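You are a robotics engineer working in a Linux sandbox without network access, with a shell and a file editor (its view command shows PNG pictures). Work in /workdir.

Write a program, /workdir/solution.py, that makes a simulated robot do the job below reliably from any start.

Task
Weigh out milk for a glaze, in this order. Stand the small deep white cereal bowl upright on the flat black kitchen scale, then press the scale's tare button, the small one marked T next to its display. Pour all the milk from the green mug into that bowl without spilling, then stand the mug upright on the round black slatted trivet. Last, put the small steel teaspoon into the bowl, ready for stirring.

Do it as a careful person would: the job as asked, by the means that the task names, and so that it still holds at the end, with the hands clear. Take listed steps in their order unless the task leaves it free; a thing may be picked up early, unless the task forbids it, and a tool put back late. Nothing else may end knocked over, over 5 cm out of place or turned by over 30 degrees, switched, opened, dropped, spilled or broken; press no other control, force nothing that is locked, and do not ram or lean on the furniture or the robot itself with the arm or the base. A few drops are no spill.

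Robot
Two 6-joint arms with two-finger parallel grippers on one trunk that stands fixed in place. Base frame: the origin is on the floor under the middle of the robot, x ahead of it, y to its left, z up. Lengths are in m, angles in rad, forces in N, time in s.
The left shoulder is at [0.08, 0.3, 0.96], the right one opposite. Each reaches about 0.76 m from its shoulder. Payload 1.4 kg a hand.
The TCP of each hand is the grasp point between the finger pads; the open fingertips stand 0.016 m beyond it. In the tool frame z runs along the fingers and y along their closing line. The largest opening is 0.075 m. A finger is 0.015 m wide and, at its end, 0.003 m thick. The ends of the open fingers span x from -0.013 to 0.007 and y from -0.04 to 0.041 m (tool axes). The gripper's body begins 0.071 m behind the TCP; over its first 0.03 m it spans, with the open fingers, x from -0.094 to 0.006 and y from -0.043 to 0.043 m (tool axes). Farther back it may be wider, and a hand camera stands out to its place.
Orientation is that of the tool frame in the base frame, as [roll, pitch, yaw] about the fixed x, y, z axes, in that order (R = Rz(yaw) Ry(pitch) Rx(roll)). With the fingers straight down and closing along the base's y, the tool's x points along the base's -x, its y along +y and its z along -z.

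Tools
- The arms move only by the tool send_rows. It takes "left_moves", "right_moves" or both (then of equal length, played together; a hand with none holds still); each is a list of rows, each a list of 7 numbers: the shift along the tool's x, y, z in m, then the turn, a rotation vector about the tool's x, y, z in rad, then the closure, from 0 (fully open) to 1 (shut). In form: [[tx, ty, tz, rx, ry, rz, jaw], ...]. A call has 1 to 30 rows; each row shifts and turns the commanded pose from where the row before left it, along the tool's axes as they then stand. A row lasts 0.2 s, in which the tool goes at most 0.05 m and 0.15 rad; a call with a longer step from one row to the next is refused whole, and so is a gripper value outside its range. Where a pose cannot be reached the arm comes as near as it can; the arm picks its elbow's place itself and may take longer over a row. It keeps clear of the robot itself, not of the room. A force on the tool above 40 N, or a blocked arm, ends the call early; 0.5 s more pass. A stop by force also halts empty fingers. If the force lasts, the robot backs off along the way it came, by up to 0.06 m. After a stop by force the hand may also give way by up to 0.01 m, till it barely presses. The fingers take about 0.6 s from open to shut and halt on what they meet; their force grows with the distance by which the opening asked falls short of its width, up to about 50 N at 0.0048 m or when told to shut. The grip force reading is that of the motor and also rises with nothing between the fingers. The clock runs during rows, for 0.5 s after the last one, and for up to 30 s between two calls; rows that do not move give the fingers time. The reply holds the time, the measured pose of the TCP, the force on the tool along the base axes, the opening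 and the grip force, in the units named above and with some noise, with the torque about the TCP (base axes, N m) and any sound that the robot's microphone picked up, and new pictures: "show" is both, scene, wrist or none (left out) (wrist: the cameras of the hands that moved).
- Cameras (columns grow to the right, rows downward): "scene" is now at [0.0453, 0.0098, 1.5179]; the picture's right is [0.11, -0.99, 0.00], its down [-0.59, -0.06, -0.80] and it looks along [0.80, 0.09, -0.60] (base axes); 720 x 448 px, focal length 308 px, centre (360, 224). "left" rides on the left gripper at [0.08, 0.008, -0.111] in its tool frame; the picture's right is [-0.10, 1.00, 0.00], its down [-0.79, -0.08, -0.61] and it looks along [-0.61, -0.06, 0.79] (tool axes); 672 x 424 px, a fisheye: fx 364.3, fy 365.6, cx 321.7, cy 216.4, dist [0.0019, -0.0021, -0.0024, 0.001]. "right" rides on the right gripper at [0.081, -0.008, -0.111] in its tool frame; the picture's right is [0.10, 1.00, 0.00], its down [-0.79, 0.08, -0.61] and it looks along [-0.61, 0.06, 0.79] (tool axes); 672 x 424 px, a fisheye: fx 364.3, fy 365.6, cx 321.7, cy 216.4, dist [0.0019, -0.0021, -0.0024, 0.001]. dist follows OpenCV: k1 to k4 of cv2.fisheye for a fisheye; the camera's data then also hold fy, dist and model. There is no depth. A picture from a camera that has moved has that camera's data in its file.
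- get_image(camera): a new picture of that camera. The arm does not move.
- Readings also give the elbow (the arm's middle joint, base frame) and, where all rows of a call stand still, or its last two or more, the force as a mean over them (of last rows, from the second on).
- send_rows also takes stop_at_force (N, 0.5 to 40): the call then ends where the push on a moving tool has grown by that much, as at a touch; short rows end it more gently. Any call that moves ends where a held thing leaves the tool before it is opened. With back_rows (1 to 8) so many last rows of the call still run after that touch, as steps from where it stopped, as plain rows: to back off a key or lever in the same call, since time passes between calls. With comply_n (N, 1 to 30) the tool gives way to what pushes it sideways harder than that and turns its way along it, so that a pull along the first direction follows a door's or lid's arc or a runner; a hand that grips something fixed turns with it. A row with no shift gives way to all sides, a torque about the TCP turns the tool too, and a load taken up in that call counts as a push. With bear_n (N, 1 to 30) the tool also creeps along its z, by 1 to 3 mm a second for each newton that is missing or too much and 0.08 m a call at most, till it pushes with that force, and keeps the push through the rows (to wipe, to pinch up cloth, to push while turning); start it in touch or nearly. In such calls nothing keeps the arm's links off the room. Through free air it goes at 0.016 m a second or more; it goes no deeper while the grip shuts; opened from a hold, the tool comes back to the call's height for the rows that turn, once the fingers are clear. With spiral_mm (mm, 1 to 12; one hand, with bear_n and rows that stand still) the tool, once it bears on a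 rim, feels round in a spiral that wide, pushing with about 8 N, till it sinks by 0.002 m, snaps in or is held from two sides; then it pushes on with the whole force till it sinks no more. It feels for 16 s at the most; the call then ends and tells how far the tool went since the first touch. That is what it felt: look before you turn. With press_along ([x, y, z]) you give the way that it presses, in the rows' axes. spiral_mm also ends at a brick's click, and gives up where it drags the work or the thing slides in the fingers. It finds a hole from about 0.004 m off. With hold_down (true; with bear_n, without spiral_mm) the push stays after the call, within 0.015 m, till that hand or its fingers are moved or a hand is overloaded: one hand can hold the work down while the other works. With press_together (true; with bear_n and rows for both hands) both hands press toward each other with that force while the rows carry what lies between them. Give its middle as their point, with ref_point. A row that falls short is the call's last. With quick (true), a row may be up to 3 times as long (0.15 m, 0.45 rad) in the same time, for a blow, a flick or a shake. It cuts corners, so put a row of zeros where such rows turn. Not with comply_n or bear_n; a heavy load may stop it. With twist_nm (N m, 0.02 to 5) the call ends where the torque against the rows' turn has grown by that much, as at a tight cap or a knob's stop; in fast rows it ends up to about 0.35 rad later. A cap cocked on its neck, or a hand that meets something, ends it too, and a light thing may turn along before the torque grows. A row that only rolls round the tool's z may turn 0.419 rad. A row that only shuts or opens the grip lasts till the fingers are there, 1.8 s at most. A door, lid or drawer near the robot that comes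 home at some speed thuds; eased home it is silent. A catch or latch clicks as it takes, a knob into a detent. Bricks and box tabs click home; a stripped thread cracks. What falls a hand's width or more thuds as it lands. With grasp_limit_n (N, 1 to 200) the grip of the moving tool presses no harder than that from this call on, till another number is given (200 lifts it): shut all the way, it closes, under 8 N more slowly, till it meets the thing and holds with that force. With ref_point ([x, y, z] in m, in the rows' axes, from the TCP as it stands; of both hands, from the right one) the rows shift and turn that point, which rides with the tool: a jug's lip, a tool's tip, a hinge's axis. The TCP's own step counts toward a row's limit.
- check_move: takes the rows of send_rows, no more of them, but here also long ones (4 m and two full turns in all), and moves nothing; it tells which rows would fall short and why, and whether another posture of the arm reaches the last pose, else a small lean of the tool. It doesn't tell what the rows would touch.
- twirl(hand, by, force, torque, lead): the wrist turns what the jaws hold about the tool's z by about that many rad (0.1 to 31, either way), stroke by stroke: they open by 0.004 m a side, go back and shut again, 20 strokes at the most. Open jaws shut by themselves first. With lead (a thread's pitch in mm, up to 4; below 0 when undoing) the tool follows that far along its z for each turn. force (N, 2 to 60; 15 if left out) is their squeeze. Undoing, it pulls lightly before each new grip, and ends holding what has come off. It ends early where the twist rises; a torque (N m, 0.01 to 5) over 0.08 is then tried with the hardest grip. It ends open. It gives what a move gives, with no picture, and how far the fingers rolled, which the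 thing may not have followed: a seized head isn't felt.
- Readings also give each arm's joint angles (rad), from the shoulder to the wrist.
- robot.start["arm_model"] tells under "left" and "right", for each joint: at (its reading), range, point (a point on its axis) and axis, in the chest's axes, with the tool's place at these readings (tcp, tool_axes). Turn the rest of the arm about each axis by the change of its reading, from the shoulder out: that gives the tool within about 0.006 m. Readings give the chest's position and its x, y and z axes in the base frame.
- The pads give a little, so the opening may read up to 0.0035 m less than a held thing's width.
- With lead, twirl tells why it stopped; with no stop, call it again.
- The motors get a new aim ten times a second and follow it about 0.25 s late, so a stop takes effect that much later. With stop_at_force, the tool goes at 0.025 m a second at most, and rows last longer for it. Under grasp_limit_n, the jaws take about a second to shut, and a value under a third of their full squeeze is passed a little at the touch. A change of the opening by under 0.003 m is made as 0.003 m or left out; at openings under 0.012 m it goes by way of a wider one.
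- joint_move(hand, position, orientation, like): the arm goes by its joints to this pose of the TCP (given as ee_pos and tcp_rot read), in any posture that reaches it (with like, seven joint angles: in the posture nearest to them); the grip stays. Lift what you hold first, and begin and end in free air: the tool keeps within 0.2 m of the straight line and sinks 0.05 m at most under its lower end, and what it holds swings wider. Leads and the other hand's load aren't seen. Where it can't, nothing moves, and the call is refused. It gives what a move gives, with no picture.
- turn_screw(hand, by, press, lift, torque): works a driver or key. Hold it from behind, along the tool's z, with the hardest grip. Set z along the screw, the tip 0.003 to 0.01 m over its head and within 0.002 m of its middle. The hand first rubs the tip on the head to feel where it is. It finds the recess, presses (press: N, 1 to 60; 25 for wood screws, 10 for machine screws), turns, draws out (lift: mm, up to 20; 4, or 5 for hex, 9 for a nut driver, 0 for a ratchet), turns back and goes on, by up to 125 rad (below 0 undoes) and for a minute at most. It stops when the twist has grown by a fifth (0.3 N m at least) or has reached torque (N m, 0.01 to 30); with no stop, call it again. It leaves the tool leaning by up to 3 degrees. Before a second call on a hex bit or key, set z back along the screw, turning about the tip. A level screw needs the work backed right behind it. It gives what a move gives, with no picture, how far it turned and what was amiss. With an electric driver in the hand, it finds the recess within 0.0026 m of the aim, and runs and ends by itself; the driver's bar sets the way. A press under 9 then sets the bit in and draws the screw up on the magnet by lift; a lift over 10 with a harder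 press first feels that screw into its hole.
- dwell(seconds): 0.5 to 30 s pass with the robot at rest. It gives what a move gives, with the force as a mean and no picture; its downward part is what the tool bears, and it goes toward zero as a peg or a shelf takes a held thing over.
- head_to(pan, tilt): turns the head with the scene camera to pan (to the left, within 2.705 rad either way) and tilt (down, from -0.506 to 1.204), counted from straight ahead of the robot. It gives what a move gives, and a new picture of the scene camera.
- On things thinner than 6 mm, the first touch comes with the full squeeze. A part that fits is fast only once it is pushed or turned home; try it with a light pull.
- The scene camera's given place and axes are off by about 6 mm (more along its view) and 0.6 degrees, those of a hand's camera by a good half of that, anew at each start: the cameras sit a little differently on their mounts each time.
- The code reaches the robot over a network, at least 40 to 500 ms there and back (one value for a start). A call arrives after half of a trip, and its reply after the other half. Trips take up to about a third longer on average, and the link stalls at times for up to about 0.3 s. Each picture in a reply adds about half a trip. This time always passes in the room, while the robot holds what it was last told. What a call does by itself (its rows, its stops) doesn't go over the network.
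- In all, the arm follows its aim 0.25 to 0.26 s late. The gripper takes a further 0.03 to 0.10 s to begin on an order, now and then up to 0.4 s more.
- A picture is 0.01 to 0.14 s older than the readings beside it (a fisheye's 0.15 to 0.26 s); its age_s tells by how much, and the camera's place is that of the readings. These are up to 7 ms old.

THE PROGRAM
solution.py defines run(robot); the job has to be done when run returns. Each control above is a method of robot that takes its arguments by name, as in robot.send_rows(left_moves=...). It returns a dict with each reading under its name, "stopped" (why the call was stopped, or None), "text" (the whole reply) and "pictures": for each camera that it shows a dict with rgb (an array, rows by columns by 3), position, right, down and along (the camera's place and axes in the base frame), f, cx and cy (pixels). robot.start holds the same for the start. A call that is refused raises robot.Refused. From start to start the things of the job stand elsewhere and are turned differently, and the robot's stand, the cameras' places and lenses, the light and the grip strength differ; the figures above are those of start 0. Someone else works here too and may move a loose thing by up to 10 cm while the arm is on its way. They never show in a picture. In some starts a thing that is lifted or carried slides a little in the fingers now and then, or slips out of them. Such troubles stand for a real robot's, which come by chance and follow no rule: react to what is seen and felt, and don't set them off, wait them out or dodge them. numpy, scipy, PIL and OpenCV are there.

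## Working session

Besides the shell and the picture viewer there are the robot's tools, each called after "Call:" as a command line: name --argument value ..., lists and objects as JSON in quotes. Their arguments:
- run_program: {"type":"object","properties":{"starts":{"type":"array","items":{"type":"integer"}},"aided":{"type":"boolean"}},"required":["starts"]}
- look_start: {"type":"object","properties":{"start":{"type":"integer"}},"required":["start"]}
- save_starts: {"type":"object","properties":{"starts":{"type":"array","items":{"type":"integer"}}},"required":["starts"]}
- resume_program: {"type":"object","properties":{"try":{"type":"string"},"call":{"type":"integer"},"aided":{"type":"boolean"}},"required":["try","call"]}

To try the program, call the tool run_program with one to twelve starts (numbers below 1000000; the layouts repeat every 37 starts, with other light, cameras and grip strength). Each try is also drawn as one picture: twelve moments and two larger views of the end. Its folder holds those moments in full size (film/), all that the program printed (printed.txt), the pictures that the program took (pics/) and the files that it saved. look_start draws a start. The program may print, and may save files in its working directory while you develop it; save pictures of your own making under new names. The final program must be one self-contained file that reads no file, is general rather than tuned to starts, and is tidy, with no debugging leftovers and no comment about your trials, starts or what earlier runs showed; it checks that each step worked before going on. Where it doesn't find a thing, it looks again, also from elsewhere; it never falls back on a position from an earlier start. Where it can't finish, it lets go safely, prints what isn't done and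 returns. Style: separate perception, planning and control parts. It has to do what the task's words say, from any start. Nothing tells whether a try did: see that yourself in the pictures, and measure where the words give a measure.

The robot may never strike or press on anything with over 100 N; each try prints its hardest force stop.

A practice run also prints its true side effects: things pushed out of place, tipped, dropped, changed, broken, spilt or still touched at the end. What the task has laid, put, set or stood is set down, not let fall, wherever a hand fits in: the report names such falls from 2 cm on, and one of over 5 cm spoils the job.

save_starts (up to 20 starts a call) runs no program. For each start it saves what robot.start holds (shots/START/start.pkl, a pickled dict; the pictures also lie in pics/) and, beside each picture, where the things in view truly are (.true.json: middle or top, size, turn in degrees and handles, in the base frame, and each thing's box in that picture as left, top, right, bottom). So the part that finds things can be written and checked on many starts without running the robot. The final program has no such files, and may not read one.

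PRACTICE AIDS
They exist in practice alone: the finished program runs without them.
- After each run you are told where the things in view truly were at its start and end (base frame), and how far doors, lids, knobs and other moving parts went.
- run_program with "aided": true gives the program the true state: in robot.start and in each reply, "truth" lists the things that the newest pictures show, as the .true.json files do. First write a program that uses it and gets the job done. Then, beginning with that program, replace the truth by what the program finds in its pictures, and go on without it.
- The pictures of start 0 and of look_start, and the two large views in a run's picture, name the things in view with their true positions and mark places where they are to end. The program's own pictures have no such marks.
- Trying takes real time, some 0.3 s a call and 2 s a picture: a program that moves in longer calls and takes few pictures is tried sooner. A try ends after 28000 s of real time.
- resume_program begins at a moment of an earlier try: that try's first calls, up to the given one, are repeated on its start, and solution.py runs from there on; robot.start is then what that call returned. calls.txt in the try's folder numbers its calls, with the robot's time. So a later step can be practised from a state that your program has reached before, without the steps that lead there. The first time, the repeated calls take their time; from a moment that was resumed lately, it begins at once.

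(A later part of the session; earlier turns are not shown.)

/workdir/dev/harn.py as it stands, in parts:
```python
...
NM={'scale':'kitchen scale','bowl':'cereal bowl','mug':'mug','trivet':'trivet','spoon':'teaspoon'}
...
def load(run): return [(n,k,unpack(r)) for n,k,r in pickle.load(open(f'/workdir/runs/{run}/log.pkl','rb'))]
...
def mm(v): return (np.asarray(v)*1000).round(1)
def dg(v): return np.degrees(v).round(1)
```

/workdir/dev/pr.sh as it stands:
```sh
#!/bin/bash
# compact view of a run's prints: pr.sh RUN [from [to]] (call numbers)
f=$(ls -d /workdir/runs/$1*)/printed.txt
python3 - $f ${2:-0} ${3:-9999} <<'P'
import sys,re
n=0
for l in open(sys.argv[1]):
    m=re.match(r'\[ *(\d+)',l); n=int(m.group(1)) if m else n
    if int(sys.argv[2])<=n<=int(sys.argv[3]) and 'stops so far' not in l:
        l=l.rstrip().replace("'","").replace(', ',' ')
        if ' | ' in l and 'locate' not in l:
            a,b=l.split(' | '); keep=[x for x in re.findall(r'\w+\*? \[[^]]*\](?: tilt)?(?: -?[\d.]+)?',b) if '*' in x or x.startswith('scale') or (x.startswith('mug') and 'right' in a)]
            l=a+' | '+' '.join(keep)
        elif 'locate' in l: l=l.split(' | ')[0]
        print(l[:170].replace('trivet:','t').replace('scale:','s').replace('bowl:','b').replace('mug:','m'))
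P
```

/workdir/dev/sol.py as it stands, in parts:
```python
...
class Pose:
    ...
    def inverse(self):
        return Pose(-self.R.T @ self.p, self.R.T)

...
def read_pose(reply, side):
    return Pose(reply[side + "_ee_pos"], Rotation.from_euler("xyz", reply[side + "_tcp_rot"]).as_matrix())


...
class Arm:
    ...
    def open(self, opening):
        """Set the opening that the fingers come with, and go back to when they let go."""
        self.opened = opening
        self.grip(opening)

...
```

Call:
run_program --starts '[19,14,30,2,36,31]' --aided true

```text
start 19: the program ran to its end; ended at 553 s after 359 calls; force stops 0; side effects: none; picture: runs/028_start19/film.png
truly, at the start (base frame, m): cereal bowl middle [0.66, 0.358, 0.914], turned -77.0 degrees; kitchen scale middle [0.68, 0.126, 0.889], turned -90.0 degrees; kitchen scale tare button middle [0.594, 0.071, 0.899], slid to -0.0 (shut 0.0, open 0.002); mug middle [0.798, -0.072, 0.927], turned 92.0 degrees; trivet middle [0.662, -0.257, 0.889], turned 165.0 degrees; teaspoon middle [0.521, 0.236, 0.887], turned -97.0 degrees
truly, at the end (base frame, m): cereal bowl middle [0.669, 0.117, 0.932], turned -98.0 degrees; kitchen scale middle [0.68, 0.126, 0.889], turned -90.0 degrees; kitchen scale tare button middle [0.594, 0.071, 0.899], slid to -0.0 (shut 0.0, open 0.002); mug middle [0.639, -0.251, 0.945], turned 176.0 degrees; trivet middle [0.662, -0.257, 0.889], turned 165.0 degrees; teaspoon middle [0.669, 0.08, 0.947], turned 77.0 degrees
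truly, parts that move: kitchen scale tare button slides from 0 (shut) to 2 (open) mm: -0 at the start, -0 to 1 on the way, -0 at the end; cutlery drawer slides from 0 (shut) to 400 (open) mm: 0 at the start, 0 to 0 on the way, 0 at the end
 mug [-3.7, -5.8] -2.1 trivet [-6.2, -5.5] spoon [0.4, -5.9] -1.0
[332   502]  locate spoon True [521.0, 229.0, 880.0] -98.0 0.21 | scale [-0.3, -7.6] -0.7 bowl [-1.3, -6.6] mug [-3.7, -5.8] -2.1 trivet [-6.2, -5.5] spoon [-0.0, -7.0] -1.0
[332   502]  plan_spoon_grasp pitch 70.0 (0.0s)
      #333> stops so far: 3
      #334> stops so far: 3
      #335> stops so far: 3
[335   507]  lag left [0.3, -0.6, 8.2] [-0.5, -0.2, -0.9, 1.1, -1.8, -0.1] lead [-0.1, 0.8, 0.6, -0.5, 0.3, -0.3]
      #336> stops so far: 3
      #337> stops so far: 3
      #338> stops so far: 3
      #339> stops so far: 3
      #340> stops so far: 3
[340   514]  lift left spoon 0.0
      #341> stops so far: 3
[341   515]   grip 0.0 -> 6.2
      #342> stops so far: 3
[342   517]   lag left [-1.9, 0.5, 7.8] [-0.6, -0.6, -0.1, 1.0, -1.6, -0.2] lead [-0.1, 0.8, 0.5, -0.3, 0.3, -0.3]
      #343> stops so far: 3
[343   519]   -> opening 6.2 weight 0.0
[343   519] plan_spoon_rest pitch 36.0 slope 44.0 (1.4s)
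      #344> stops so far: 3
      #345> stops so far: 3
[345   530] lag left [-0.8, 1.2, 11.0] [-0.0, -0.2, -1.4, 0.2, 0.2, 0.1] lead [0.2, -0.8, -0.6, -0.5, 0.3, -0.3]
      #346> stops so far: 3
[347   532] left {'trivet': 0.65, 'bowl': 0.88, 'mug': 0.65} hand [0.3, -1.0, 2.7] 0.2 | scale [-0.3, -7.4] -0.6 bowl [-1.4, -6.3] mug [-4.4, -5.5] -2.1 trivet [-6.2, -5.3] spoon* [-3.6, -6.9, 2.7] tilt 68.9
[348   532] scene {'scale': 0.9, 'trivet': 0.88, 'bowl': 0.6, 'mug': 0.68} | scale [-0.3, -7.4] -0.6 bowl [-1.4, -6.3] mug [-4.3, -5.5] -2.1 trivet [-6.2, -5.2] spoon* [-3.6, -6.9, 2.7] tilt 68.8
      #349> stops so far: 3
      #350> stops so far: 3
[351   537] left {'scale': 1.0, 'trivet': 0.68, 'bowl': 1.0, 'mug': 0.56} hand [-1.0, -0.9, -2.7] 0.3 | scale [-0.5, -7.1] -0.6 bowl [-1.5, -6.1] mug [-4.4, -5.2] -2.1 trivet [-6.2, -5.1] spoon* [-3.7, -4.2, -0.5] tilt 69.1
[352   537] scene {'scale': 1.0, 'trivet': 0.9, 'mug': 0.68} | scale [-0.5, -7.1] -0.6 bowl [-1.5, -6.1] mug [-4.4, -5.3] -2.1 trivet [-6.3, -5.0] spoon* [-3.7, -4.2, -0.5] tilt 69.1
      #353> stops so far: 3
      #354> stops so far: 3
      #355> stops so far: 3
[355   544] view left bowl 50 -20 70
      #356> stops so far: 3
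[357   546]  left {'scale': 1.0, 'trivet': 0.7, 'bowl': 0.98} hand [-0.3, -1.5, 0.3] 0.3 | scale [-0.4, -7.2] -0.7 bowl [-1.3, -6.1] mug [-4.4, -5.4] -2.1 trivet [-6.2, -5.2]
[357   546] steel_in_bowl 0.0906247037633899 (0.0s)
      #358> stops so far: 3
      #359> stops so far: 3
[359   552] cpu 25

start 14: the program ran to its end; ended at 592 s after 276 calls; force stops 0; side effects: something was spilt; picture: runs/028_start14/film.png
truly, at the start (base frame, m): cereal bowl middle [0.627, 0.37, 0.914], turned -12.0 degrees; kitchen scale middle [0.674, 0.14, 0.889], turned -95.0 degrees; kitchen scale tare button middle [0.584, 0.092, 0.899], slid to -0.0 (shut 0.0, open 0.002); mug middle [0.732, -0.111, 0.927], turned 12.0 degrees; trivet middle [0.551, -0.23, 0.889], turned 0.0 degrees; teaspoon middle [0.491, 0.18, 0.887], turned 90.0 degrees
truly, at the end (base frame, m): cereal bowl middle [0.66, 0.129, 0.932], turned -34.0 degrees; kitchen scale middle [0.674, 0.14, 0.889], turned -95.0 degrees; kitchen scale tare button middle [0.584, 0.092, 0.899], slid to -0.0 (shut 0.0, open 0.002); mug middle [0.533, -0.229, 0.945], turned 179.0 degrees; trivet middle [0.551, -0.23, 0.889], turned 0.0 degrees; teaspoon middle [0.674, 0.152, 0.94], turned -119.0 degrees
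truly, parts that move: kitchen scale tare button slides from 0 (shut) to 2 (open) mm: -0 at the start, -0 to 1.6 on the way, -0 at the end; cutlery drawer slides from 0 (shut) to 400 (open) mm: 0 at the start, 0 to 0 on the way, 0 at the end
n [1.3, 0.7] 0.0
[241   514] steel_in_bowl 0.0 (0.0s)
[243   520] take_spoon
[243   520]  survey spoon bowl
[244   521]   scene {'scale': 0.82, 'trivet': 0.83, 'bowl': 0.88, 'mug': 0.54} | scale [1.2, -7.8] -0.5 bowl [1.3, -7.9] mug [-5.1, -5.8] -3.8 trivet [-3.6, -5.6] spoon [1.3, 0.7] 0.0
[244   521]   locate spoon True [491.9, 174.3, 880.0] 90.0 0.28 | scale [1.2, -7.8] -0.5 bowl [1.3, -7.9] mug [-5.1, -5.8] -3.8 trivet [-3.6, -5.6] spoon [0.9, -5.7] 0.0
[244   521]  plan_spoon_grasp pitch 68.5 (0.0s)
[246   527]  left {'scale': 1.0, 'bowl': 1.0} hand [0.5, -0.3, -1.5] 0.2 | scale [1.4, -8.0] -0.5 bowl [1.5, -8.1] mug [-5.0, -5.9] -3.8 trivet [-3.6, -5.7] spoon [0.9, -5.7] 0.0
[246   527]  locate spoon True [492.2, 176.3, 880.0] 88.0 0.20 | scale [1.4, -8.0] -0.5 bowl [1.5, -8.1] mug [-5.0, -5.9] -3.8 trivet [-3.6, -5.7] spoon [1.2, -3.7] -2.0
[246   527]  plan_spoon_grasp pitch 69.6 (0.0s)
[255   543]  lift left spoon 0.0
[257   547]   lag left [-6.4, 2.3, 7.9] [0.4, -1.6, 1.4, 1.0, 0.6, 0.2] lead [0.3, 0.0, 1.3, -0.8, -0.4, -0.2]
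[258   549]   -> opening 1.9 weight 0.0
[258   549] plan_spoon_rest pitch 36.0 slope 40.2 (0.7s)
[259   552] lag left [29.0, -19.6, -6.7] [0.2, -0.2, 1.0, -10.0, -0.2, -0.0] lead [0.2, 0.7, -0.4, 0.4, -0.4, -0.2]
[261   562] lag left [-1.3, 0.2, 9.1] [-0.1, -1.0, 0.4, -0.6, 0.0, 0.0] lead [-0.1, -0.8, -0.6, -0.5, -0.3, 0.3]
[262   564] lag left [-2.2, -0.3, -9.6] [0.0, -0.4, 2.2, -0.5, -0.1, 0.1] lead [-0.1, 0.8, 0.7, -0.5, -0.3, 0.3]
[263   564] left {'bowl': 0.92} hand [0.5, -0.3, 0.3] 0.1 | scale [1.3, -7.8] -0.5 bowl [1.4, -7.9] mug [-5.0, -5.8] -3.8 trivet [-3.6, -5.5] spoon* [3.0, -0.5, -6.8] tilt 69.8
[264   564] scene {'scale': 0.82, 'trivet': 0.87, 'bowl': 0.84, 'mug': 0.57} | scale [1.3, -7.8] -0.5 bowl [1.4, -7.9] mug [-5.0, -5.7] -3.8 trivet [-3.6, -5.5] spoon* [3.0, -0.6, -6.8] tilt 69.8
[268   571] left {'bowl': 1.0} hand [0.1, -0.4, -0.0] 0.0 | scale [1.3, -7.8] -0.5 bowl [1.4, -7.9] mug [-5.0, -5.7] -3.8 trivet [-3.6, -5.5] spoon* [3.1, -0.2, -6.3] tilt 71.3
[269   571] scene {'scale': 0.82, 'trivet': 0.85, 'bowl': 0.83, 'mug': 0.58} | scale [1.3, -7.8] -0.5 bowl [1.4, -8.0] mug [-5.0, -5.7] -3.8 trivet [-3.6, -5.4] spoon* [3.1, -1.2, -6.3] tilt 71.3
[272   580] view left bowl 50 -20 70
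[274   585]  left {'scale': 1.0, 'bowl': 1.0} hand [0.4, 0.6, 0.1] 0.1 | scale [1.3, -7.8] -0.5 bowl [1.4, -8.0] mug [-5.0, -5.7] -3.8 trivet [-3.6, -5.4]
[274   585] steel_in_bowl 0.05062091193478055 (0.0s)
[276   592] cpu 20

start 30: the program ran to its end; ended at 390 s after 223 calls; force stops 1, the hardest at 40 N; side effects: none; picture: runs/028_start30/film.png
truly, at the start (base frame, m): cereal bowl middle [0.669, 0.438, 0.914], turned 155.0 degrees; kitchen scale middle [0.713, 0.152, 0.889], turned -84.0 degrees; kitchen scale tare button middle [0.634, 0.088, 0.899], slid to -0.0 (shut 0.0, open 0.002); mug middle [0.741, -0.027, 0.927], turned -123.0 degrees; trivet middle [0.586, -0.248, 0.889], turned -126.0 degrees; teaspoon middle [0.495, 0.209, 0.887], turned 86.0 degrees
truly, at the end (base frame, m): cereal bowl middle [0.703, 0.132, 0.932], turned 121.0 degrees; kitchen scale middle [0.713, 0.152, 0.889], turned -84.0 degrees; kitchen scale tare button middle [0.634, 0.088, 0.899], slid to -0.0 (shut 0.0, open 0.002); mug middle [0.568, -0.251, 0.945], turned -170.0 degrees; trivet middle [0.586, -0.248, 0.889], turned -126.0 degrees; teaspoon middle [0.475, 0.213, 0.863], turned 71.0 degrees
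truly, parts that move: kitchen scale tare button slides from 0 (shut) to 2 (open) mm: -0 at the start, -0 to 0.1 on the way, -0 at the end; cutlery drawer slides from 0 (shut) to 400 (open) mm: 0 at the start, 0 to 0 on the way, 0 at the end
oon
[207   356] view left bowl 50 -20 70
      #208> stops so far: 2, the hardest at 40 N
[209   360]  left {'scale': 0.98, 'trivet': 0.87, 'bowl': 1.0, 'mug': 0.74} hand [-0.2, 0.2, 0.7] 0.3 | scale [12.2, -18.6] -1.1 bowl [12.1, -18.4] mug [-0.7, -14.1] -2.5 trivet [-0.7, -12.9] spoon [-67.0, 119.9] -169.5
[209   360] steel_in_bowl 0.0 (0.0s)
[209   360] view left bowl 50 20 -70
      #210> stops so far: 2, the hardest at 40 N
[211   367]  left {'scale': 0.98, 'bowl': 1.0} hand [-0.5, 0.2, -0.1] 0.1 | scale [12.2, -18.6] -1.1 bowl [12.2, -18.4] mug [-0.6, -14.1] -2.5 trivet [-0.7, -13.0] spoon [-67.0, 119.9] -169.5
[211   367] steel_in_bowl 0.0 (0.0s)
      #212> stops so far: 2, the hardest at 40 N
      #213> stops so far: 2, the hardest at 40 N
[213   372] take_spoon
[213   372]  survey spoon bowl
[214   373]   scene {'scale': 0.79, 'trivet': 1.0, 'bowl': 0.97, 'mug': 0.56} | scale [12.2, -18.6] -1.1 bowl [12.2, -18.4] mug [-0.6, -14.1] -2.5 trivet [-0.7, -12.9] spoon [-67.0, 119.9] -169.5
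[214   373]   locate spoon True [408.2, 333.2, 880.0] -97.5 0.17 | scale [12.2, -18.6] -1.1 bowl [12.2, -18.4] mug [-0.6, -14.1] -2.5 trivet [-0.7, -12.9] spoon [-66.8, 120.2] -168.5
[214   373]  plan_spoon_grasp pitch 70.0 (0.0s)
      #215> stops so far: 2, the hardest at 40 N
[216   377]  left {} hand [0.0, 0.0, 0.0] 0.0 | scale [12.2, -18.6] -1.1 bowl [12.2, -18.4] mug [-0.6, -14.1] -2.5 trivet [-0.7, -12.9] spoon [-66.8, 120.2] -168.5
[216   377]  locate spoon False  | 
Setback: the spoon is not where it was.
[216   377] recover
      #217> stops so far: 2, the hardest at 40 N
[217   379]  withdraw left
      #218> stops so far: 2, the hardest at 40 N
[218   382]   lag left [12.1, 3.5, -2.6] [0.1, 0.7, -1.1, -2.3, 0.0, 0.3] lead [-0.2, 0.8, -0.6, 0.5, 0.3, -0.3]
      #219> stops so far: 2, the hardest at 40 N
      #220> stops so far: 2, the hardest at 40 N
      #221> stops so far: 2, the hardest at 40 N
[221   387]  survey
[222   389]   scene {'scale': 0.79, 'trivet': 1.0, 'bowl': 0.97, 'mug': 0.54} | scale [12.2, -18.6] -1.1 bowl [12.2, -18.4] mug [-0.6, -14.1] -2.5 trivet [-0.7, -12.9] spoon [-66.8, 120.2] -168.5
[222   389] put_all_back
[222   389] put_all_down
[222   389]  recover
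[222   389]   survey
[223   390]    scene {'scale': 0.78, 'trivet': 1.0, 'bowl': 0.97, 'mug': 0.6} | scale [12.2, -18.6] -1.1 bowl [12.2, -18.4] mug [-0.5, -14.1] -2.5 trivet [-0.7, -12.9] spoon [-66.8, 120.2] -168.5
Not done: put the teaspoon into the bowl.
[223   390] cpu 16

start 2: the program ran to its end; ended at 93 s after 51 calls; force stops 0; side effects: none; picture: runs/028_start2/film.png
truly, at the start (base frame, m): cereal bowl middle [0.665, 0.329, 0.914], turned -3.0 degrees; kitchen scale middle [0.68, 0.05, 0.889], turned -90.0 degrees; kitchen scale tare button middle [0.594, -0.005, 0.899], slid to -0.0 (shut 0.0, open 0.002); mug middle [0.816, -0.16, 0.927], turned -28.0 degrees; trivet middle [0.611, -0.323, 0.889], turned -13.0 degrees; teaspoon middle [0.54, 0.13, 0.887], turned 90.0 degrees
truly, at the end (base frame, m): cereal bowl middle [0.686, 0.348, 0.914], turned 2.0 degrees; kitchen scale middle [0.68, 0.05, 0.889], turned -90.0 degrees; kitchen scale tare button middle [0.594, -0.005, 0.899], slid to -0.0 (shut 0.0, open 0.002); mug middle [0.816, -0.16, 0.927], turned -28.0 degrees; trivet middle [0.611, -0.323, 0.889], turned -13.0 degrees; teaspoon middle [0.54, 0.13, 0.887], turned 90.0 degrees
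truly, parts that move: kitchen scale tare button slides from 0 (shut) to 2 (open) mm: -0 at the start, -0 to -0 on the way, -0 at the end; cutlery drawer slides from 0 (shut) to 400 (open) mm: 0 at the start, 0 to 0 on the way, 0 at the end
1.4, -0.2] spoon [-9.0, 0.3] 0.0
[ 34    58]  scene {'bowl': 0.97, 'scale': 0.83, 'trivet': 0.95, 'mug': 0.83} | scale [-4.9, -3.9] -0.5 bowl* [-25.2, -9.6, 9.2] tilt 11.8 mug [-8.4, -5.2] -163.6 trivet [-11.5, -0.2] spoon [-9.0, 0.3] 0.0
Setback: there is no way to set the bowl down.
[ 34    58] recover
[ 34    58]  survey
[ 35    62]   scene {'bowl': 1.0, 'scale': 0.83, 'trivet': 0.97, 'mug': 0.82} | scale [-5.0, -4.1] -0.5 bowl* [-26.3, -10.0, 9.7] tilt 12.0 mug [-8.6, -5.3] -163.6 trivet [-11.7, -0.3] spoon [-9.0, 0.3] 0.0
[ 35    62] ===== stand_bowl
[ 35    62] set_down left bowl f scale
[ 36    62]  left {} hand [0.0, 0.0, 0.0] 0.0 | scale [-5.0, -4.1] -0.5 bowl* [-26.3, -10.0, 9.7] tilt 12.0 mug [-8.6, -5.3] -163.6 trivet [-11.7, -0.3] spoon [-9.0, 0.3] 0.0
[ 37    62]  scene {'bowl': 1.0, 'scale': 0.83, 'trivet': 0.95, 'mug': 0.82} | scale [-5.1, -4.2] -0.5 bowl* [-27.1, -10.1, 10.4] tilt 12.1 mug [-8.7, -5.4] -163.6 trivet [-11.8, -0.3] spoon [-9.0, 0.3] 0.0
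Setback: there is no way to set the bowl down.
[ 37    62] recover
[ 37    62]  survey
[ 38    65]   scene {'bowl': 1.0, 'scale': 0.83, 'trivet': 0.97, 'mug': 0.82} | scale [-5.1, -4.2] -0.5 bowl* [-27.7, -10.5, 10.8] tilt 12.1 mug [-8.8, -5.4] -163.6 trivet [-11.9, -0.4] spoon [-9.0, 0.3] 0.0
[ 38    65] put_all_back
[ 38    65]  set_down left bowl f
[ 39    65]   left {} hand [0.0, 0.0, 0.0] 0.0 | scale [-5.1, -4.2] -0.5 bowl* [-27.7, -10.5, 10.8] tilt 12.1 mug [-8.8, -5.4] -163.6 trivet [-11.9, -0.4] spoon [-9.0, 0.3] 0.0
[ 39    65]   plan_set_down pitch 47.0 lean 0.0 slide 25.8 (0.0s)
[ 42    73]   left {} hand [0.0, 0.0, 0.0] 0.0 | scale [-5.1, -4.2] -0.5 bowl* [-17.6, -17.8, 10.6] tilt 0.3 mug [-8.8, -5.4] -163.6 trivet [-11.9, -0.4] spoon [-9.0, 0.3] 0.0
[ 42    73]   plan_set_down pitch 47.0 lean 0.0 slide 25.8 (0.0s)
[ 44    77]   lag left [6.9, 1.0, 13.8] [-0.0, -0.6, -1.2, -0.7, 0.0, -0.1] lead [-0.1, -0.8, 0.7, -0.5, -0.2, -0.3]
[ 45    80]   lag left [3.9, 0.5, 10.1] [-0.0, -0.9, -0.0, -0.9, -0.1, -0.2] lead [-0.1, -0.8, 0.6, -0.5, -0.2, -0.3]
[ 46    82]   withdraw left
[ 50    91] put_all_down
[ 50    91]  recover
[ 50    91]   survey
[ 51    92]    scene {'scale': 0.89, 'trivet': 0.97, 'bowl': 1.0, 'mug': 0.82} | scale [-5.6, -4.8] -0.5 bowl [1.1, -4.5] mug [-9.4, -6.1] -163.6 trivet [-12.5, -0.8] spoon [-9.0, 0.3] 0.0
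Not done: stand the bowl on the scale; press tare; pour the milk into the bowl; stand the mug on the trivet; put the teaspoon into the bowl.
[ 51    92] cpu 6

start 36: the program ran to its end; ended at 59 s after 48 calls; force stops 0; side effects: none; picture: runs/028_start36/film.png
truly, at the start (base frame, m): cereal bowl middle [0.738, 0.218, 0.914], turned -15.0 degrees; kitchen scale middle [0.73, -0.006, 0.889], turned -90.0 degrees; kitchen scale tare button middle [0.644, -0.061, 0.899], slid to -0.0 (shut 0.0, open 0.002); mug middle [0.824, -0.231, 0.927], turned 10.0 degrees; trivet middle [0.65, -0.336, 0.889], turned 0.0 degrees; teaspoon middle [0.611, 0.185, 0.887], turned -93.0 degrees
truly, at the end (base frame, m): cereal bowl middle [0.748, 0.218, 0.914], turned 4.0 degrees; kitchen scale middle [0.73, -0.006, 0.889], turned -90.0 degrees; kitchen scale tare button middle [0.644, -0.061, 0.899], slid to -0.0 (shut 0.0, open 0.002); mug middle [0.824, -0.231, 0.927], turned 10.0 degrees; trivet middle [0.65, -0.336, 0.889], turned 0.0 degrees; teaspoon middle [0.611, 0.185, 0.887], turned -93.0 degrees
truly, parts that move: kitchen scale tare button slides from 0 (shut) to 2 (open) mm: -0 at the start, -0 to -0 on the way, -0 at the end; cutlery drawer slides from 0 (shut) to 400 (open) mm: 0 at the start, 0 to 0 on the way, 0 at the end
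38]   left {} hand [0.0, 0.0, 0.0] 0.0 | scale [-5.9, -5.5] -0.5 bowl* [-26.0, -20.3, 13.8] tilt 18.5 mug [-9.5, -4.6] 152.3 trivet [-14.2, -0.2] spoon [-10.4, -0.8] -1.0
Setback: there is no way to set the bowl down.
[ 33    38] recover
[ 33    38]  survey
[ 34    39]   scene {'bowl': 0.77, 'scale': 0.82, 'trivet': 0.97, 'mug': 0.9} | scale [-5.9, -5.5] -0.5 bowl* [-26.9, -20.7, 14.4] tilt 18.5 mug [-9.7, -4.7] 152.3 trivet [-14.4, -0.2] spoon [-10.4, -0.8] -1.0
[ 34    39] put_all_back
[ 34    39]  set_down left bowl f
[ 35    39]   left {} hand [0.0, 0.0, 0.0] 0.0 | scale [-5.9, -5.5] -0.5 bowl* [-26.9, -20.7, 14.4] tilt 18.5 mug [-9.7, -4.7] 152.3 trivet [-14.4, -0.2] spoon [-10.4, -0.8] -1.0
Setback: there is no way to set the bowl down.
[ 35    39] recover
[ 35    39]  survey
[ 36    41]   scene {'bowl': 0.77, 'scale': 0.82, 'trivet': 0.97, 'mug': 0.9} | scale [-6.0, -5.6] -0.5 bowl* [-27.8, -21.1, 15.2] tilt 18.4 mug [-9.9, -4.7] 152.3 trivet [-14.6, -0.2] spoon [-10.4, -0.8] -1.0
[ 36    41] put_all_back
[ 36    41]  set_down left bowl f
[ 37    41]   left {} hand [0.0, 0.0, 0.0] 0.0 | scale [-6.0, -5.6] -0.5 bowl* [-27.8, -21.1, 15.2] tilt 18.4 mug [-9.9, -4.7] 152.3 trivet [-14.6, -0.2] spoon [-10.4, -0.8] -1.0
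Setback: there is no way to set the bowl down.
[ 37    41] recover
[ 37    41]  survey
[ 38    42]   scene {'bowl': 0.8, 'scale': 0.84, 'trivet': 0.97, 'mug': 0.9} | scale [-6.1, -5.6] -0.4 bowl* [-29.0, -21.6, 16.1] tilt 18.5 mug [-10.1, -4.7] 152.3 trivet [-14.8, -0.1] spoon [-10.4, -0.8] -1.0
[ 38    42] put_all_back
[ 38    42]  set_down left bowl f
[ 39    42]   left {} hand [0.0, 0.0, 0.0] 0.0 | scale [-6.1, -5.6] -0.4 bowl* [-29.0, -21.6, 16.1] tilt 18.5 mug [-10.1, -4.7] 152.3 trivet [-14.8, -0.1] spoon [-10.4, -0.8] -1.0
Setback: there is no way to set the bowl down.
[ 39    42] put_all_down
[ 40    46]  lag left [5.0, -1.0, 15.0] [-0.1, -1.0, -0.0, -1.5, -0.4, -0.4] lead [0.1, 0.8, 0.6, -0.5, -0.1, -0.2]
[ 41    48]  lag left [4.9, -0.4, 12.7] [0.1, -0.8, 0.2, -1.7, -0.1, -0.5] lead [0.1, 0.8, 0.5, -0.4, -0.1, -0.2]
[ 42    49]  recover
[ 43    50]   withdraw left
[ 47    58]   survey
[ 48    59]    scene {'scale': 0.83, 'trivet': 0.97, 'bowl': 0.94, 'mug': 0.9} | scale [-7.0, -7.6] -0.6 bowl [0.9, -8.5] mug [-11.5, -6.8] 152.3 trivet [-16.4, -1.9] spoon [-10.4, -0.8] -1.0
Not done: stand the bowl on the scale; press tare; pour the milk into the bowl; stand the mug on the trivet; put the teaspoon into the bowl.
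[ 48    59] cpu 6

start 31: the program ran to its end; ended at 287 s after 180 calls; force stops 0; side effects: mug tipped; spilled 98 ml or g; something was spilt; picture: runs/028_start31/film.png
truly, at the start (base frame, m): cereal bowl middle [0.569, 0.383, 0.914], turned 14.0 degrees; kitchen scale middle [0.633, 0.1, 0.889], turned -90.0 degrees; kitchen scale tare button middle [0.547, 0.045, 0.899], slid to -0.0 (shut 0.0, open 0.002); mug middle [0.702, -0.151, 0.927], turned -95.0 degrees; trivet middle [0.553, -0.23, 0.889], turned 0.0 degrees; teaspoon middle [0.493, 0.18, 0.887], turned 90.0 degrees
truly, at the end (base frame, m): cereal bowl middle [0.638, 0.097, 0.932], turned -14.0 degrees; kitchen scale middle [0.633, 0.1, 0.889], turned -90.0 degrees; kitchen scale tare button middle [0.547, 0.045, 0.899], slid to -0.0 (shut 0.0, open 0.002); mug middle [0.645, -0.123, 0.911], turned 126.0 degrees; trivet middle [0.552, -0.231, 0.889], turned 0.0 degrees; teaspoon middle [0.493, 0.18, 0.887], turned 90.0 degrees
truly, parts that move: kitchen scale tare button slides from 0 (shut) to 2 (open) mm: -0 at the start, -0 to 1.2 on the way, -0 at the end; cutlery drawer slides from 0 (shut) to 400 (open) mm: 0 at the start, 0 to 0 on the way, 0 at the end
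'bowl': 0.88, 'mug': 0.07} | scale [-2.0, 1.7] 0.5 bowl [-1.7, 1.6] mug [104.7, 75.6] 55.6 trivet [1.1, 2.9] spoon [-6.6, -1.7] 0.5
[168   267]  locate trivet False  | 
[168   267]  locate trivet False  | 
[168   267]  locate mug False  | 
[168   267]  locate mug False  | 
[169   269]  scene {'scale': 0.8, 'trivet': 0.38, 'bowl': 0.91, 'mug': 0.15} | scale [-2.0, 1.8] 0.4 bowl [-1.7, 1.7] mug [104.7, 75.6] 55.6 trivet [0.7, 3.2] spoon [-6.6, -1.7] 0.5
[169   269]  locate trivet False  | 
[169   269]  locate trivet False  | 
[169   269]  locate mug False  | 
[169   269]  locate mug False  | 
[171   273]  lag left [56.0, -21.4, 15.0] [-0.0, -0.4, 0.9, -15.1, -0.1, 0.2] lead [0.2, 0.8, -0.6, 0.5, 0.3, 0.3]
[172   273]  left {'scale': 1.0, 'trivet': 0.47, 'bowl': 0.98, 'mug': 0.0} hand [-0.3, -0.3, -0.5] 0.0 | scale [-1.9, 1.8] 0.4 bowl [-1.6, 1.6] mug [104.7, 75.6] 55.6 trivet [0.7, 3.1] spoon [-6.6, -1.7] 0.5
[172   273]  locate trivet True [556.2, -235.7, 880.0] 155.2 0.64 | scale [-1.8, 1.6] 0.4 bowl [-1.5, 1.5] mug [104.7, 75.6] 55.6 trivet [4.2, -4.7] spoon [-6.6, -1.7] 0.5
[172   273]  locate mug False  | 
[172   273]  locate mug False  | 
[175   280]  lag right [61.9, 22.0, 14.0] [-0.1, 0.9, -0.8, -15.4, -0.1, -0.2] lead [0.2, 0.8, -0.6, 0.5, 0.3, 0.3]
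[176   280]  right {'scale': 1.0, 'trivet': 0.45, 'bowl': 1.0, 'mug': 0.11} hand [-1.3, -0.3, -0.9] 0.3 | scale [-1.7, 1.9] 0.4 bowl [-1.5, 1.8] mug [104.7, 75.6] 55.6 trivet [4.3, -4.4] spoon [-6.6, -1.7] 0.5
[176   280]  locate mug False  | 
[176   280]  locate mug False  | 
Setback: cannot find the mug.
[178   284] recover
[178   284]  survey
[179   285]   scene {'scale': 0.71, 'trivet': 0.36, 'bowl': 0.95, 'mug': 0.0} | scale [-1.7, 1.9] 0.4 bowl [-1.5, 1.8] mug [104.7, 75.6] 55.6 trivet [4.3, -4.4] spoon [-6.6, -1.7] 0.5
[179   285]   locate trivet False  | 
[179   285]   locate trivet False  | 
[179   285]   locate mug False  | 
[179   285]   locate mug False  | 
[179   285] put_all_back
[179   285] put_all_down
[179   285]  recover
[179   285]   survey
[180   286]    scene {'scale': 0.7, 'trivet': 0.34, 'bowl': 0.95, 'mug': 0.0} | scale [-1.7, 2.0] 0.4 bowl [-1.5, 1.8] mug [104.7, 75.6] 55.6 trivet [4.3, -4.4] spoon [-6.6, -1.7] 0.5
[180   286]    locate trivet False  | 
[180   286]    locate trivet False  | 
[180   286]    locate mug False  | 
[180   286]    locate mug False  | 
Not done: pour the milk into the bowl; stand the mug on the trivet; put the teaspoon into the bowl.
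[180   286] cpu 13
```

```bash
cd /workdir; grep -E "Setback|#.*>|=====" runs/028_start19/printed.txt | grep -v "stops so far" | cut -c1-200; dev/pr.sh 028_start19 | grep -E "plan_mug_turn|grip|handle_yaw|plan_set|-> " | uniq | cut -c1-130
```

```text
[  0     0] ===== begin
[  4     6] ===== stand_bowl
Setback: the bowl is not where it was.
[ 15    27] ===== stand_bowl
[ 51    83] ===== press_tare
      #61> heard: click
[ 68   115] ===== pour_milk
      #171> stopped in row 3 (right hand): the arm was blocked; the commanded pose is now the measured one
Setback: send_rows was stopped: stopped in row 3 (right hand): the arm was blocked; the commanded pose is now the measured one.
[179   290] ===== pour_milk
      #211> stopped in row 3 (right hand): the arm was blocked; the commanded pose is now the measured one
Setback: send_rows was stopped: stopped in row 3 (right hand): the arm was blocked; the commanded pose is now the measured one.
[219   343] ===== pour_milk
      #255> stopped in row 3 (right hand): the arm was blocked; the commanded pose is now the measured one
Setback: send_rows was stopped: stopped in row 3 (right hand): the arm was blocked; the commanded pose is now the measured one.
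[263   402] ===== pour_milk
[313   474] ===== stand_mug
[329   496] ===== lay_spoon
[ 31    52]  -> pitch 49.4 off [0.5 -0.4 1.3] 0.3
[ 32    53]  grip 0.0 -> 11.1
[ 36    60]  -> opening 11.1 weight 3.8
[ 38    60]  plan_set_down pitch 49.6 lean 0.0 slide 4.0 (0.0s)
[ 42    66]  plan_set_down pitch 45.5 lean 0.0 slide 17.3 (0.0s)
[ 75   131]   handle_yaw None max 12.8 at 90.0 (0.0s)
[ 77   135]   handle_yaw 89.6 max 25.8 at 90.0 (0.0s)
[ 77   135]   plan_mug_turn pitch 13.0 at [-29.5 34.5 94.3] turn 50.0 move [-151.2 -15.8 0.0] (1.4s)
[ 89   152]    -> pitch 13.0 off [-4.1 -1.2 -1.8] 0.6
[100   174]   handle_yaw 94.9 max 12.4 at 96.0 (0.0s)
[100   174]   plan_mug_turn pitch 13.0 at [-30.8 26.6 94.3] turn 50.0 move [-164.5 32.7 0.0] (1.4s)
[109   189]    -> pitch 13.0 off [-2.7 0.0 0.6] 1.0
[112   194]   grip 0.0 -> 3.4
[123   220]   handle_yaw 173.4 max 14.1 at 176.0 (0.0s)
[130   230]   -> pitch 30.0 off [0.2 -0.3 1.9] 0.2
[136   236]   grip 0.0 -> 14.4
[140   242]   -> opening 14.2 weight 3.6
[308   464] plan_set_down pitch 19.2 lean 0.0 slide 14.0 (0.0s)
[315   474]  plan_set_down pitch 18.2 lean 0.0 slide 15.1 (0.0s)
[320   481]  plan_set_down pitch 17.6 lean 0.0 slide 15.8 (0.0s)
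[341   515]   grip 0.0 -> 6.2
[343   519]   -> opening 6.2 weight 0.0
```

```bash
cd /workdir; dev/pr.sh 028_start31 50 150 | cut -c1-140
```

```text
[ 51    84] ===== pour_milk
[ 51    84] survey bowl mug
[ 52    85]  scene {s 0.74 t 0.86 b 0.94 m 0.79} | scale [-5.3 -2.5] 0.0
[ 52    85] pouring_pitches [30.0 27.0 24.0 35.0 21.0] (0.4s)
[ 52    85] take_mug [0.524 0.471 0.419 0.611 0.367]
[ 52    85]  find_handle right
[ 52    85]   view right mug 45 30 -75
[ 54    90]    right {s 1.0 t 0.98 b 1.0 m 0.83} hand [-5.1 -6.0 1.2] 2.2 | scale [-3.8 0.8] 0.4 mug [-2.9 -0.0] -96.9
[ 54    90]   view right mug 45 -30 75
[ 57    98]    right {t 0.87 m 0.76} hand [-0.9 13.3 -0.7] 1.3 | scale [-2.4 3.8] 0.7 mug [-0.1 3.3] -96.9
[ 57    98]   handle_yaw -96.7 max 11.7 at -96.0 (0.0s)
[ 57    98]   handle_yaw -96.7 max 11.7 at -96.0 (0.0s)
[ 57    98]  reach_for right mug [64.0 0.0 68.3] 0.045
[ 61   106]   right {m 0.81} hand [-1.1 1.2 1.2] 0.2 | scale [-2.3 3.9] 0.8 mug [0.2 3.5] -1.7
[ 64   109]   right {m 0.7} hand [1.0 -1.1 -1.6] 0.3 | scale [-2.2 4.1] 0.8 mug [0.6 3.8] -1.7
[ 67   113]   -> pitch 27.0 off [1.0 -1.7 -1.1] 0.6
      #71> stopped in row 1 (right hand): the held thing left the tool; the commanded pose is now the measured one
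Setback: send_rows was stopped: stopped in row 1 (right hand): the held thing left the tool; the commanded pose is now the measured one.
[ 71   118] recover
[ 72   119]  withdraw left
[ 77   125]  withdraw right
[ 81   134]  survey
[ 82   135]   scene {s 0.74 t 0.86 b 0.94 m 0.1} | scale [-2.2 4.2] 0.9
[ 82   135]   locate mug True [725.1 -121.9 880.0] -96.7 0.83
[ 82   135] ===== pour_milk
[ 82   135] survey bowl mug
[ 83   136]  scene {s 0.74 t 0.89 b 0.94 m 0.88} | scale [-2.2 4.2] 0.9
[ 83   136] pouring_pitches [30.0 27.0 24.0 35.0 21.0] (0.5s)
[ 83   136] take_mug [0.524 0.471 0.419 0.611 0.367]
[ 83   136]  find_handle right
[ 83   136]   view right mug 45 30 -75
[ 85   141]    right {s 1.0 t 1.0 b 1.0 m 0.85} hand [-0.4 0.2 -0.7] 0.2 | scale [-1.9 4.5] 0.9 mug [1.0 4.6] 20.3
[ 85   141]   view right mug 45 -30 75
[ 88   149]    right {t 1.0 m 0.88} hand [-0.9 1.2 -0.8] 0.2 | scale [-1.9 4.4] 0.9 mug [1.1 4.4] 20.3
[ 88   149]   handle_yaw -115.1 max 19.9 at -116.0 (0.0s)
[ 88   149]   handle_yaw -115.1 max 19.9 at -116.0 (0.0s)
[ 88   149]  reach_for right mug [64.0 0.0 65.9] 0.045
[ 92   157]   right {m 0.96} hand [-0.7 0.8 0.6] 0.1 | scale [-1.9 4.6] 0.9 mug [1.3 4.5] 1.9
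[ 96   161]   right {m 0.84} hand [0.5 -2.3 -0.9] 0.2 | scale [-2.2 3.8] 0.9 mug [1.0 3.8] 1.9
[ 97   163]   lag right [2.0 -0.0 12.4] [-0.1 -0.1 -1.9 0.8 -0.2 -0.2] lead [0.3 0.2 -1.1 0.1 0.3 -0.0]
[ 99   166]   -> pitch 30.0 off [-1.1 0.1 -0.3] 0.2
[104   170]  locate mug True [740.0 -121.7 880.0] -115.1 1.00
[104   170]  lift right mug 3.5
[105   171]   grip 0.0 -> 13.9
[108   177]   lag right [-0.3 1.8 15.3] [0.2 0.2 -3.3 2.1 0.1 0.3] lead [0.2 -1.1 -0.4 0.6 0.3 0.2]
[109   178]   lag right [-1.2 2.0 11.0] [0.2 -1.0 0.1 0.0 -0.2 0.4] lead [0.1 -1.2 -0.1 0.5 0.3 0.2]
[109   178]   -> opening 13.6 weight 4.1
[110   178] right {m 1.0} hand [-0.0 -0.0 -0.0] 0.0 | scale [-2.2 3.7] 0.9 mug* [3.7 3.3 0.4] tilt 12.5
[111   178] scene {m 0.77 s 0.73 t 0.88 b 0.94} | scale [-2.1 3.9] 0.9 mug* [3.1 3.1 0.3] tilt 13.9
[113   181] right {m 0.95} hand [-0.0 0.0 -0.0] 0.0 | scale [-2.1 3.9] 0.9 mug* [2.1 6.4 2.6] tilt 4.0
[114   181] scene {m 0.86 s 0.73 t 0.83 b 0.94} | scale [-2.3 3.4] 0.8 mug* [-0.1 3.4 1.0] tilt 5.4
Setback: the mug has slid too far in the fingers.
[114   181] recover
[114   181]  survey
[115   182]   scene {m 0.87 s 0.7 t 0.83 b 0.94} | scale [-2.3 3.4] 0.9 mug* [-0.3 3.2 0.8] tilt 6.1
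[115   182] ===== pour_milk
[115   182] set_down right mug f
[116   182]  right {m 0.97} hand [-0.0 -0.0 -0.0] 0.0 | scale [-2.3 3.4] 0.9 mug* [0.2 3.7 0.7] tilt 4.9
[116   182]  plan_set_down pitch 15.6 lean 5.0 slide 26.2 (0.0s)
[118   186]  right {m 0.97} hand [-0.0 -0.0 -0.0] 0.0 | scale [-2.3 3.4] 0.9 mug* [1.8 2.2 -0.9] tilt 3.4
[118   186]  plan_set_down pitch 16.5 lean 5.0 slide 25.2 (0.0s)
[122   194]  withdraw right
[126   202] survey bowl mug
[127   203]  scene {s 0.74 t 0.88 b 0.94 m 0.86} | scale [-2.3 3.3] 0.9
[127   203] pouring_pitches [30.0 27.0 24.0 35.0 21.0] (0.5s)
[127   203] take_mug [0.524 0.471 0.419 0.611 0.367]
[127   203]  find_handle right
[127   203]   view right mug 45 30 -75
[129   209]    right {s 0.95 t 0.98 b 0.98 m 0.85} hand [0.5 0.4 -0.2] 0.3 | scale [-2.2 3.4] 0.8 mug [0.1 5.4] 0.5
[129   209]   view right mug 45 -30 75
[132   217]    right {t 1.0 m 0.86} hand [-0.5 1.3 -0.2] 0.1 | scale [-2.3 3.2] 0.8 mug [-0.0 5.1] 0.5
[132   217]   handle_yaw 152.8 max 19.0 at 152.0 (0.0s)
[132   217]   handle_yaw 152.8 max 19.0 at 152.0 (0.0s)
[132   217]  reach_for right mug [64.0 0.0 73.1] 0.045
[135   221]   right {m 0.95} hand [-1.5 1.4 0.5] 0.0 | scale [-2.3 3.3] 0.8 mug [-0.0 5.1] -1.2
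[138   224]   right {m 0.77} hand [-0.5 0.6 0.6] 0.3 | scale [-2.8 2.1] 0.7 mug [-1.2 3.6] -1.2
[141   228]   -> pitch 21.0 off [0.1 0.1 0.6] 0.2
[146   233]  locate mug True [739.9 -121.5 880.1] 152.8 0.95
[146   233]  lift right mug 3.5
[147   234]   grip 0.0 -> 13.9
[149   238]   lag right [-1.5 -1.3 -12.3] [-0.0 1.0 -0.3 1.1 -0.2 -0.5] lead [-0.1 -1.0 -0.8 0.9 -0.2 -0.4]
```

```bash
cd /workdir; dev/pr.sh 028_start31 150 166 | cut -c1-140; cat > dev/hold.py <<'P'
from harn import *
import sys,glob
L=pickle.load(open(glob.glob(f'/workdir/runs/{sys.argv[1]}*')[0]+'/log.pkl','rb')); side=sys.argv[2]; off=int(sys.argv[6]) if len(sys.argv)>6 else 0
for i in range(int(sys.argv[4]),int(sys.argv[5])+1):
    n,k,r=L[i-off]; s={t['name']:t for t in r.get('truth') or []}.get(NM[sys.argv[3]])
    if n=='get_image' or side+'_ee_pos' not in r: continue
    H=read_pose(r,side)
    print(i,n[:4],len(k.get(side+'_moves',[])),r['t'],mm(H.p).astype(int),'pitch',dg(np.arcsin(-H.R[2,2])),mm(r[side+'_opening']),int(r[side+'_finger_force']),r.get('heard') or '',s and f"{s['centre']} {s['yaw']} tilt {s['tilt']} foot {s['foot_top_z'][0]} in hand {mm(H.inverse()@np.array(s['centre'])).astype(int)}")
P
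cd dev; python hold.py 028_start31 right mug 66 72;python hold.py 028_start31 right mug 97 122; python hold.py 028_start31 right mug 141 160
```

```text
[151   241]   -> opening 13.9 weight 4.6
[152   241] right {m 0.96} hand [-0.0 0.0 0.0] 0.0 | scale [-2.8 2.0] 0.7 mug* [1.2 1.8 2.1] tilt 2.1
[153   241] scene {s 0.74 b 0.95} | scale [-2.8 2.1] 0.7 mug* [1.2 1.8 2.1] tilt 2.1
      #154> stopped in row 8 (right hand): the held thing left the tool; the commanded pose is now the measured one
Setback: send_rows was stopped: stopped in row 8 (right hand): the held thing left the tool; the commanded pose is now the measured one.
[154   244] recover
[155   245]  withdraw left
[160   253]  lag right [-18.0 -7.2 -53.0] [0.1 0.3 3.9 5.4 -0.2 -0.0] lead [-0.0 -0.1 0.1 -0.1 -0.0 -0.0]
[161   254]  withdraw right
[162   256]   lag right [-13.3 -6.4 -60.9] [-0.1 2.4 1.2 7.7 -0.5 0.1] lead [0.2 -0.8 0.6 -0.5 0.3 0.3]
[163   260]   lag right [-6.8 -4.5 29.8] [4.1 8.3 -15.1 14.6 8.8 0.0] lead [-0.2 -0.8 0.6 0.5 -0.3 -0.3]
[165   263]  survey
[166   264]   scene {s 0.73 t 0.31 b 0.95 m 0.0} | scale [-2.8 2.1] 0.7
[166   264]   locate trivet False  |
[166   264]   locate trivet False  |
[166   264]   locate mug False  |
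[166   264]   locate mug False  |
[166   264] ===== pour_milk
[166   264] survey bowl mug
66 send 3 112.0 [ 700 -194  948] pitch 27.8 45.1 0  [0.702, -0.151, 0.927] -94.0 tilt 0 foot 0.88 in hand [ 2 26 40]
67 send 3 113.2 [ 700 -194  948] pitch 27.8 44.9 0  [0.702, -0.15, 0.928] -95.0 tilt 0 foot 0.88 in hand [ 0 27 40]
68 send 2 114.4 [ 699 -191  947] pitch 27.5 33.0 0  [0.703, -0.151, 0.927] -93.0 tilt 0 foot 0.88 in hand [ 2 23 39]
69 send 2 115.5 [ 700 -191  945] pitch 27.1 27.1 0  [0.704, -0.149, 0.927] -95.0 tilt 0 foot 0.88 in hand [ 0 23 39]
70 send 2 116.7 [ 700 -188  945] pitch 27.0 21.3 3  [0.707, -0.146, 0.928] -101.0 tilt 1 foot 0.88 in hand [-1 20 41]
71 send 2 117.7 [ 700 -186  946] pitch 27.1 13.9 50  [0.719, -0.145, 0.93] -120.0 tilt 5 foot 0.878 in hand [-5 10 47]
72 send 0 118.6 [ 700 -186  946] pitch 27.1 13.9 50  [0.719, -0.145, 0.93] -120.0 tilt 5 foot 0.878 in hand [-5 10 47]
97 send 5 163.1 [ 704 -179  959] pitch 29.5 44.9 0  [0.716, -0.143, 0.927] -117.0 tilt 0 foot 0.88 in hand [10 16 46]
98 send 3 164.4 [ 701 -178  938] pitch 31.1 44.9 0  [0.716, -0.143, 0.927] -117.0 tilt 0 foot 0.88 in hand [-9 12 37]
99 send 3 165.6 [ 702 -179  947] pitch 30.3 44.9 0  [0.716, -0.143, 0.927] -117.0 tilt 0 foot 0.88 in hand [ 0 14 41]
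100 send 2 166.8 [ 702 -179  953] pitch 30.1 32.8 0  [0.717, -0.144, 0.927] -116.0 tilt 0 foot 0.88 in hand [ 4 12 44]
101 send 2 167.9 [ 702 -178  953] pitch 30.1 26.8 0  [0.718, -0.145, 0.927] -114.0 tilt 0 foot 0.88 in hand [ 4 11 44]
102 send 2 168.9 [ 701 -178  953] pitch 30.0 20.9 0  [0.722, -0.142, 0.927] -118.0 tilt 0 foot 0.88 in hand [ 2  9 48]
103 send 2 170.1 [ 702 -177  951] pitch 29.9 15.2 2  [0.727, -0.142, 0.927] -127.0 tilt 0 foot 0.88 in hand [ 0  4 49]
105 send 2 171.4 [ 701 -176  951] pitch 29.8 13.9 51  [0.728, -0.141, 0.928] -130.0 tilt 0 foot 0.88 in hand [-1  3 49]
106 send 8 173.6 [ 703 -177  953] pitch 29.8 13.9 51  [0.729, -0.142, 0.928] -130.0 tilt 1 foot 0.88 in hand [ 0  4 50]
107 send 7 175.7 [ 690 -179  982] pitch 30.8 13.9 51  [0.711, -0.152, 0.948] -132.0 tilt 16 foot 0.886 in hand [12  3 46]
108 send 3 176.9 [ 693 -178  992] pitch 29.7 13.6 50  [0.714, -0.152, 0.958] -132.0 tilt 16 foot 0.896 in hand [12  2 45]
109 send 2 178.0 [ 692 -178  987] pitch 29.7 13.6 50  [0.713, -0.152, 0.954] -132.0 tilt 17 foot 0.891 in hand [12  2 45]
112 send 9 180.8 [684 -71 986] pitch 15.6 13.9 50  [0.704, -0.042, 0.957] -127.0 tilt 9 foot 0.901 in hand [18  1 41]
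115 head 0 182.2 [683 -70 986] pitch 15.6 13.6 50  [0.704, -0.042, 0.956] -127.0 tilt 9 foot 0.901 in hand [19  1 42]
117 send 16 186.4 [ 689 -111  987] pitch 15.0 13.6 50  [0.725, -0.122, 0.96] 165.0 tilt 8 foot 0.905 in hand [16  0 43]
119 send 4 188.0 [ 691 -100  974] pitch 16.0 13.9 51  [0.725, -0.12, 0.946] 153.0 tilt 9 foot 0.89 in hand [16 -1 44]
120 send 5 189.6 [ 692 -100  963] pitch 16.1 13.6 50  [0.725, -0.119, 0.935] 152.0 tilt 9 foot 0.878 in hand [17 -1 44]
121 send 10 192.3 [ 692 -101  959] pitch 15.5 13.6 51  [0.726, -0.118, 0.934] 152.0 tilt 8 foot 0.878 in hand [14  0 43]
122 send 2 193.6 [ 691 -100  959] pitch 15.8 44.7 0  [0.721, -0.115, 0.927] 154.0 tilt 0 foot 0.88 in hand [21  0 40]
141 send 3 228.4 [686 -97 953] pitch 21.3 44.7 0  [0.721, -0.115, 0.927] 154.0 tilt 0 foot 0.88 in hand [10  0 46]
142 send 2 229.4 [686 -97 953] pitch 21.3 32.8 0  [0.721, -0.115, 0.927] 154.0 tilt 0 foot 0.88 in hand [10  1 46]
143 send 2 230.6 [686 -97 953] pitch 21.3 26.6 0  [0.721, -0.115, 0.927] 154.0 tilt 0 foot 0.88 in hand [10  1 46]
144 send 2 231.7 [686 -97 954] pitch 21.3 20.7 0  [0.721, -0.115, 0.927] 154.0 tilt 0 foot 0.88 in hand [10  1 46]
145 send 2 232.9 [685 -97 953] pitch 21.3 15.0 1  [0.722, -0.115, 0.928] 153.0 tilt 1 foot 0.88 in hand [ 9  1 46]
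147 send 2 234.2 [684 -98 952] pitch 21.4 13.9 55  [0.721, -0.115, 0.928] 153.0 tilt 0 foot 0.88 in hand [ 8  1 46]
148 send 8 236.4 [685 -99 954] pitch 21.3 13.9 54  [0.721, -0.116, 0.928] 153.0 tilt 0 foot 0.88 in hand [ 9  1 46]
149 send 7 238.4 [ 679 -101  971] pitch 22.3 13.9 54  [0.715, -0.119, 0.943] 154.0 tilt 2 foot 0.893 in hand [11  1 47]
150 send 3 239.6 [ 680 -101  977] pitch 21.8 13.9 54  [0.715, -0.119, 0.95] 154.0 tilt 1 foot 0.901 in hand [11  1 46]
151 send 2 240.6 [ 680 -101  982] pitch 21.3 13.9 55  [0.716, -0.118, 0.955] 154.0 tilt 1 foot 0.907 in hand [11  2 46]
154 send 15 243.7 [ 690  -72 1055] pitch 12.0 0.0 42  [0.647, -0.126, 0.912] 126.0 tilt 89 foot 0.853 in hand [148 -53 -16]
155 send 0 244.6 [ 690  -72 1055] pitch 12.0 0.0 42  [0.645, -0.123, 0.911] 126.0 tilt 89 foot 0.849 in hand [150 -50 -17]
156 send 0 247.2 [ 690  -72 1055] pitch 12.0 0.0 42  [0.645, -0.123, 0.911] 126.0 tilt 89 foot 0.849 in hand [150 -50 -17]
157 send 0 248.4 [ 690  -72 1055] pitch 12.0 0.0 42  [0.645, -0.123, 0.911] 126.0 tilt 89 foot 0.849 in hand [150 -50 -17]
158 join 0 249.2 [ 690  -72 1055] pitch 12.0 0.0 42  [0.645, -0.123, 0.911] 126.0 tilt 89 foot 0.849 in hand [150 -50 -17]
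159 send 0 250.1 [ 690  -72 1055] pitch 12.0 0.0 42  [0.645, -0.123, 0.911] 126.0 tilt 89 foot 0.849 in hand [150 -50 -17]
160 send 11 252.9 [ 673  -79 1000] pitch 21.0 0.0 42  [0.645, -0.123, 0.911] 126.0 tilt 89 foot 0.849 in hand [ 96 -37   3]
```

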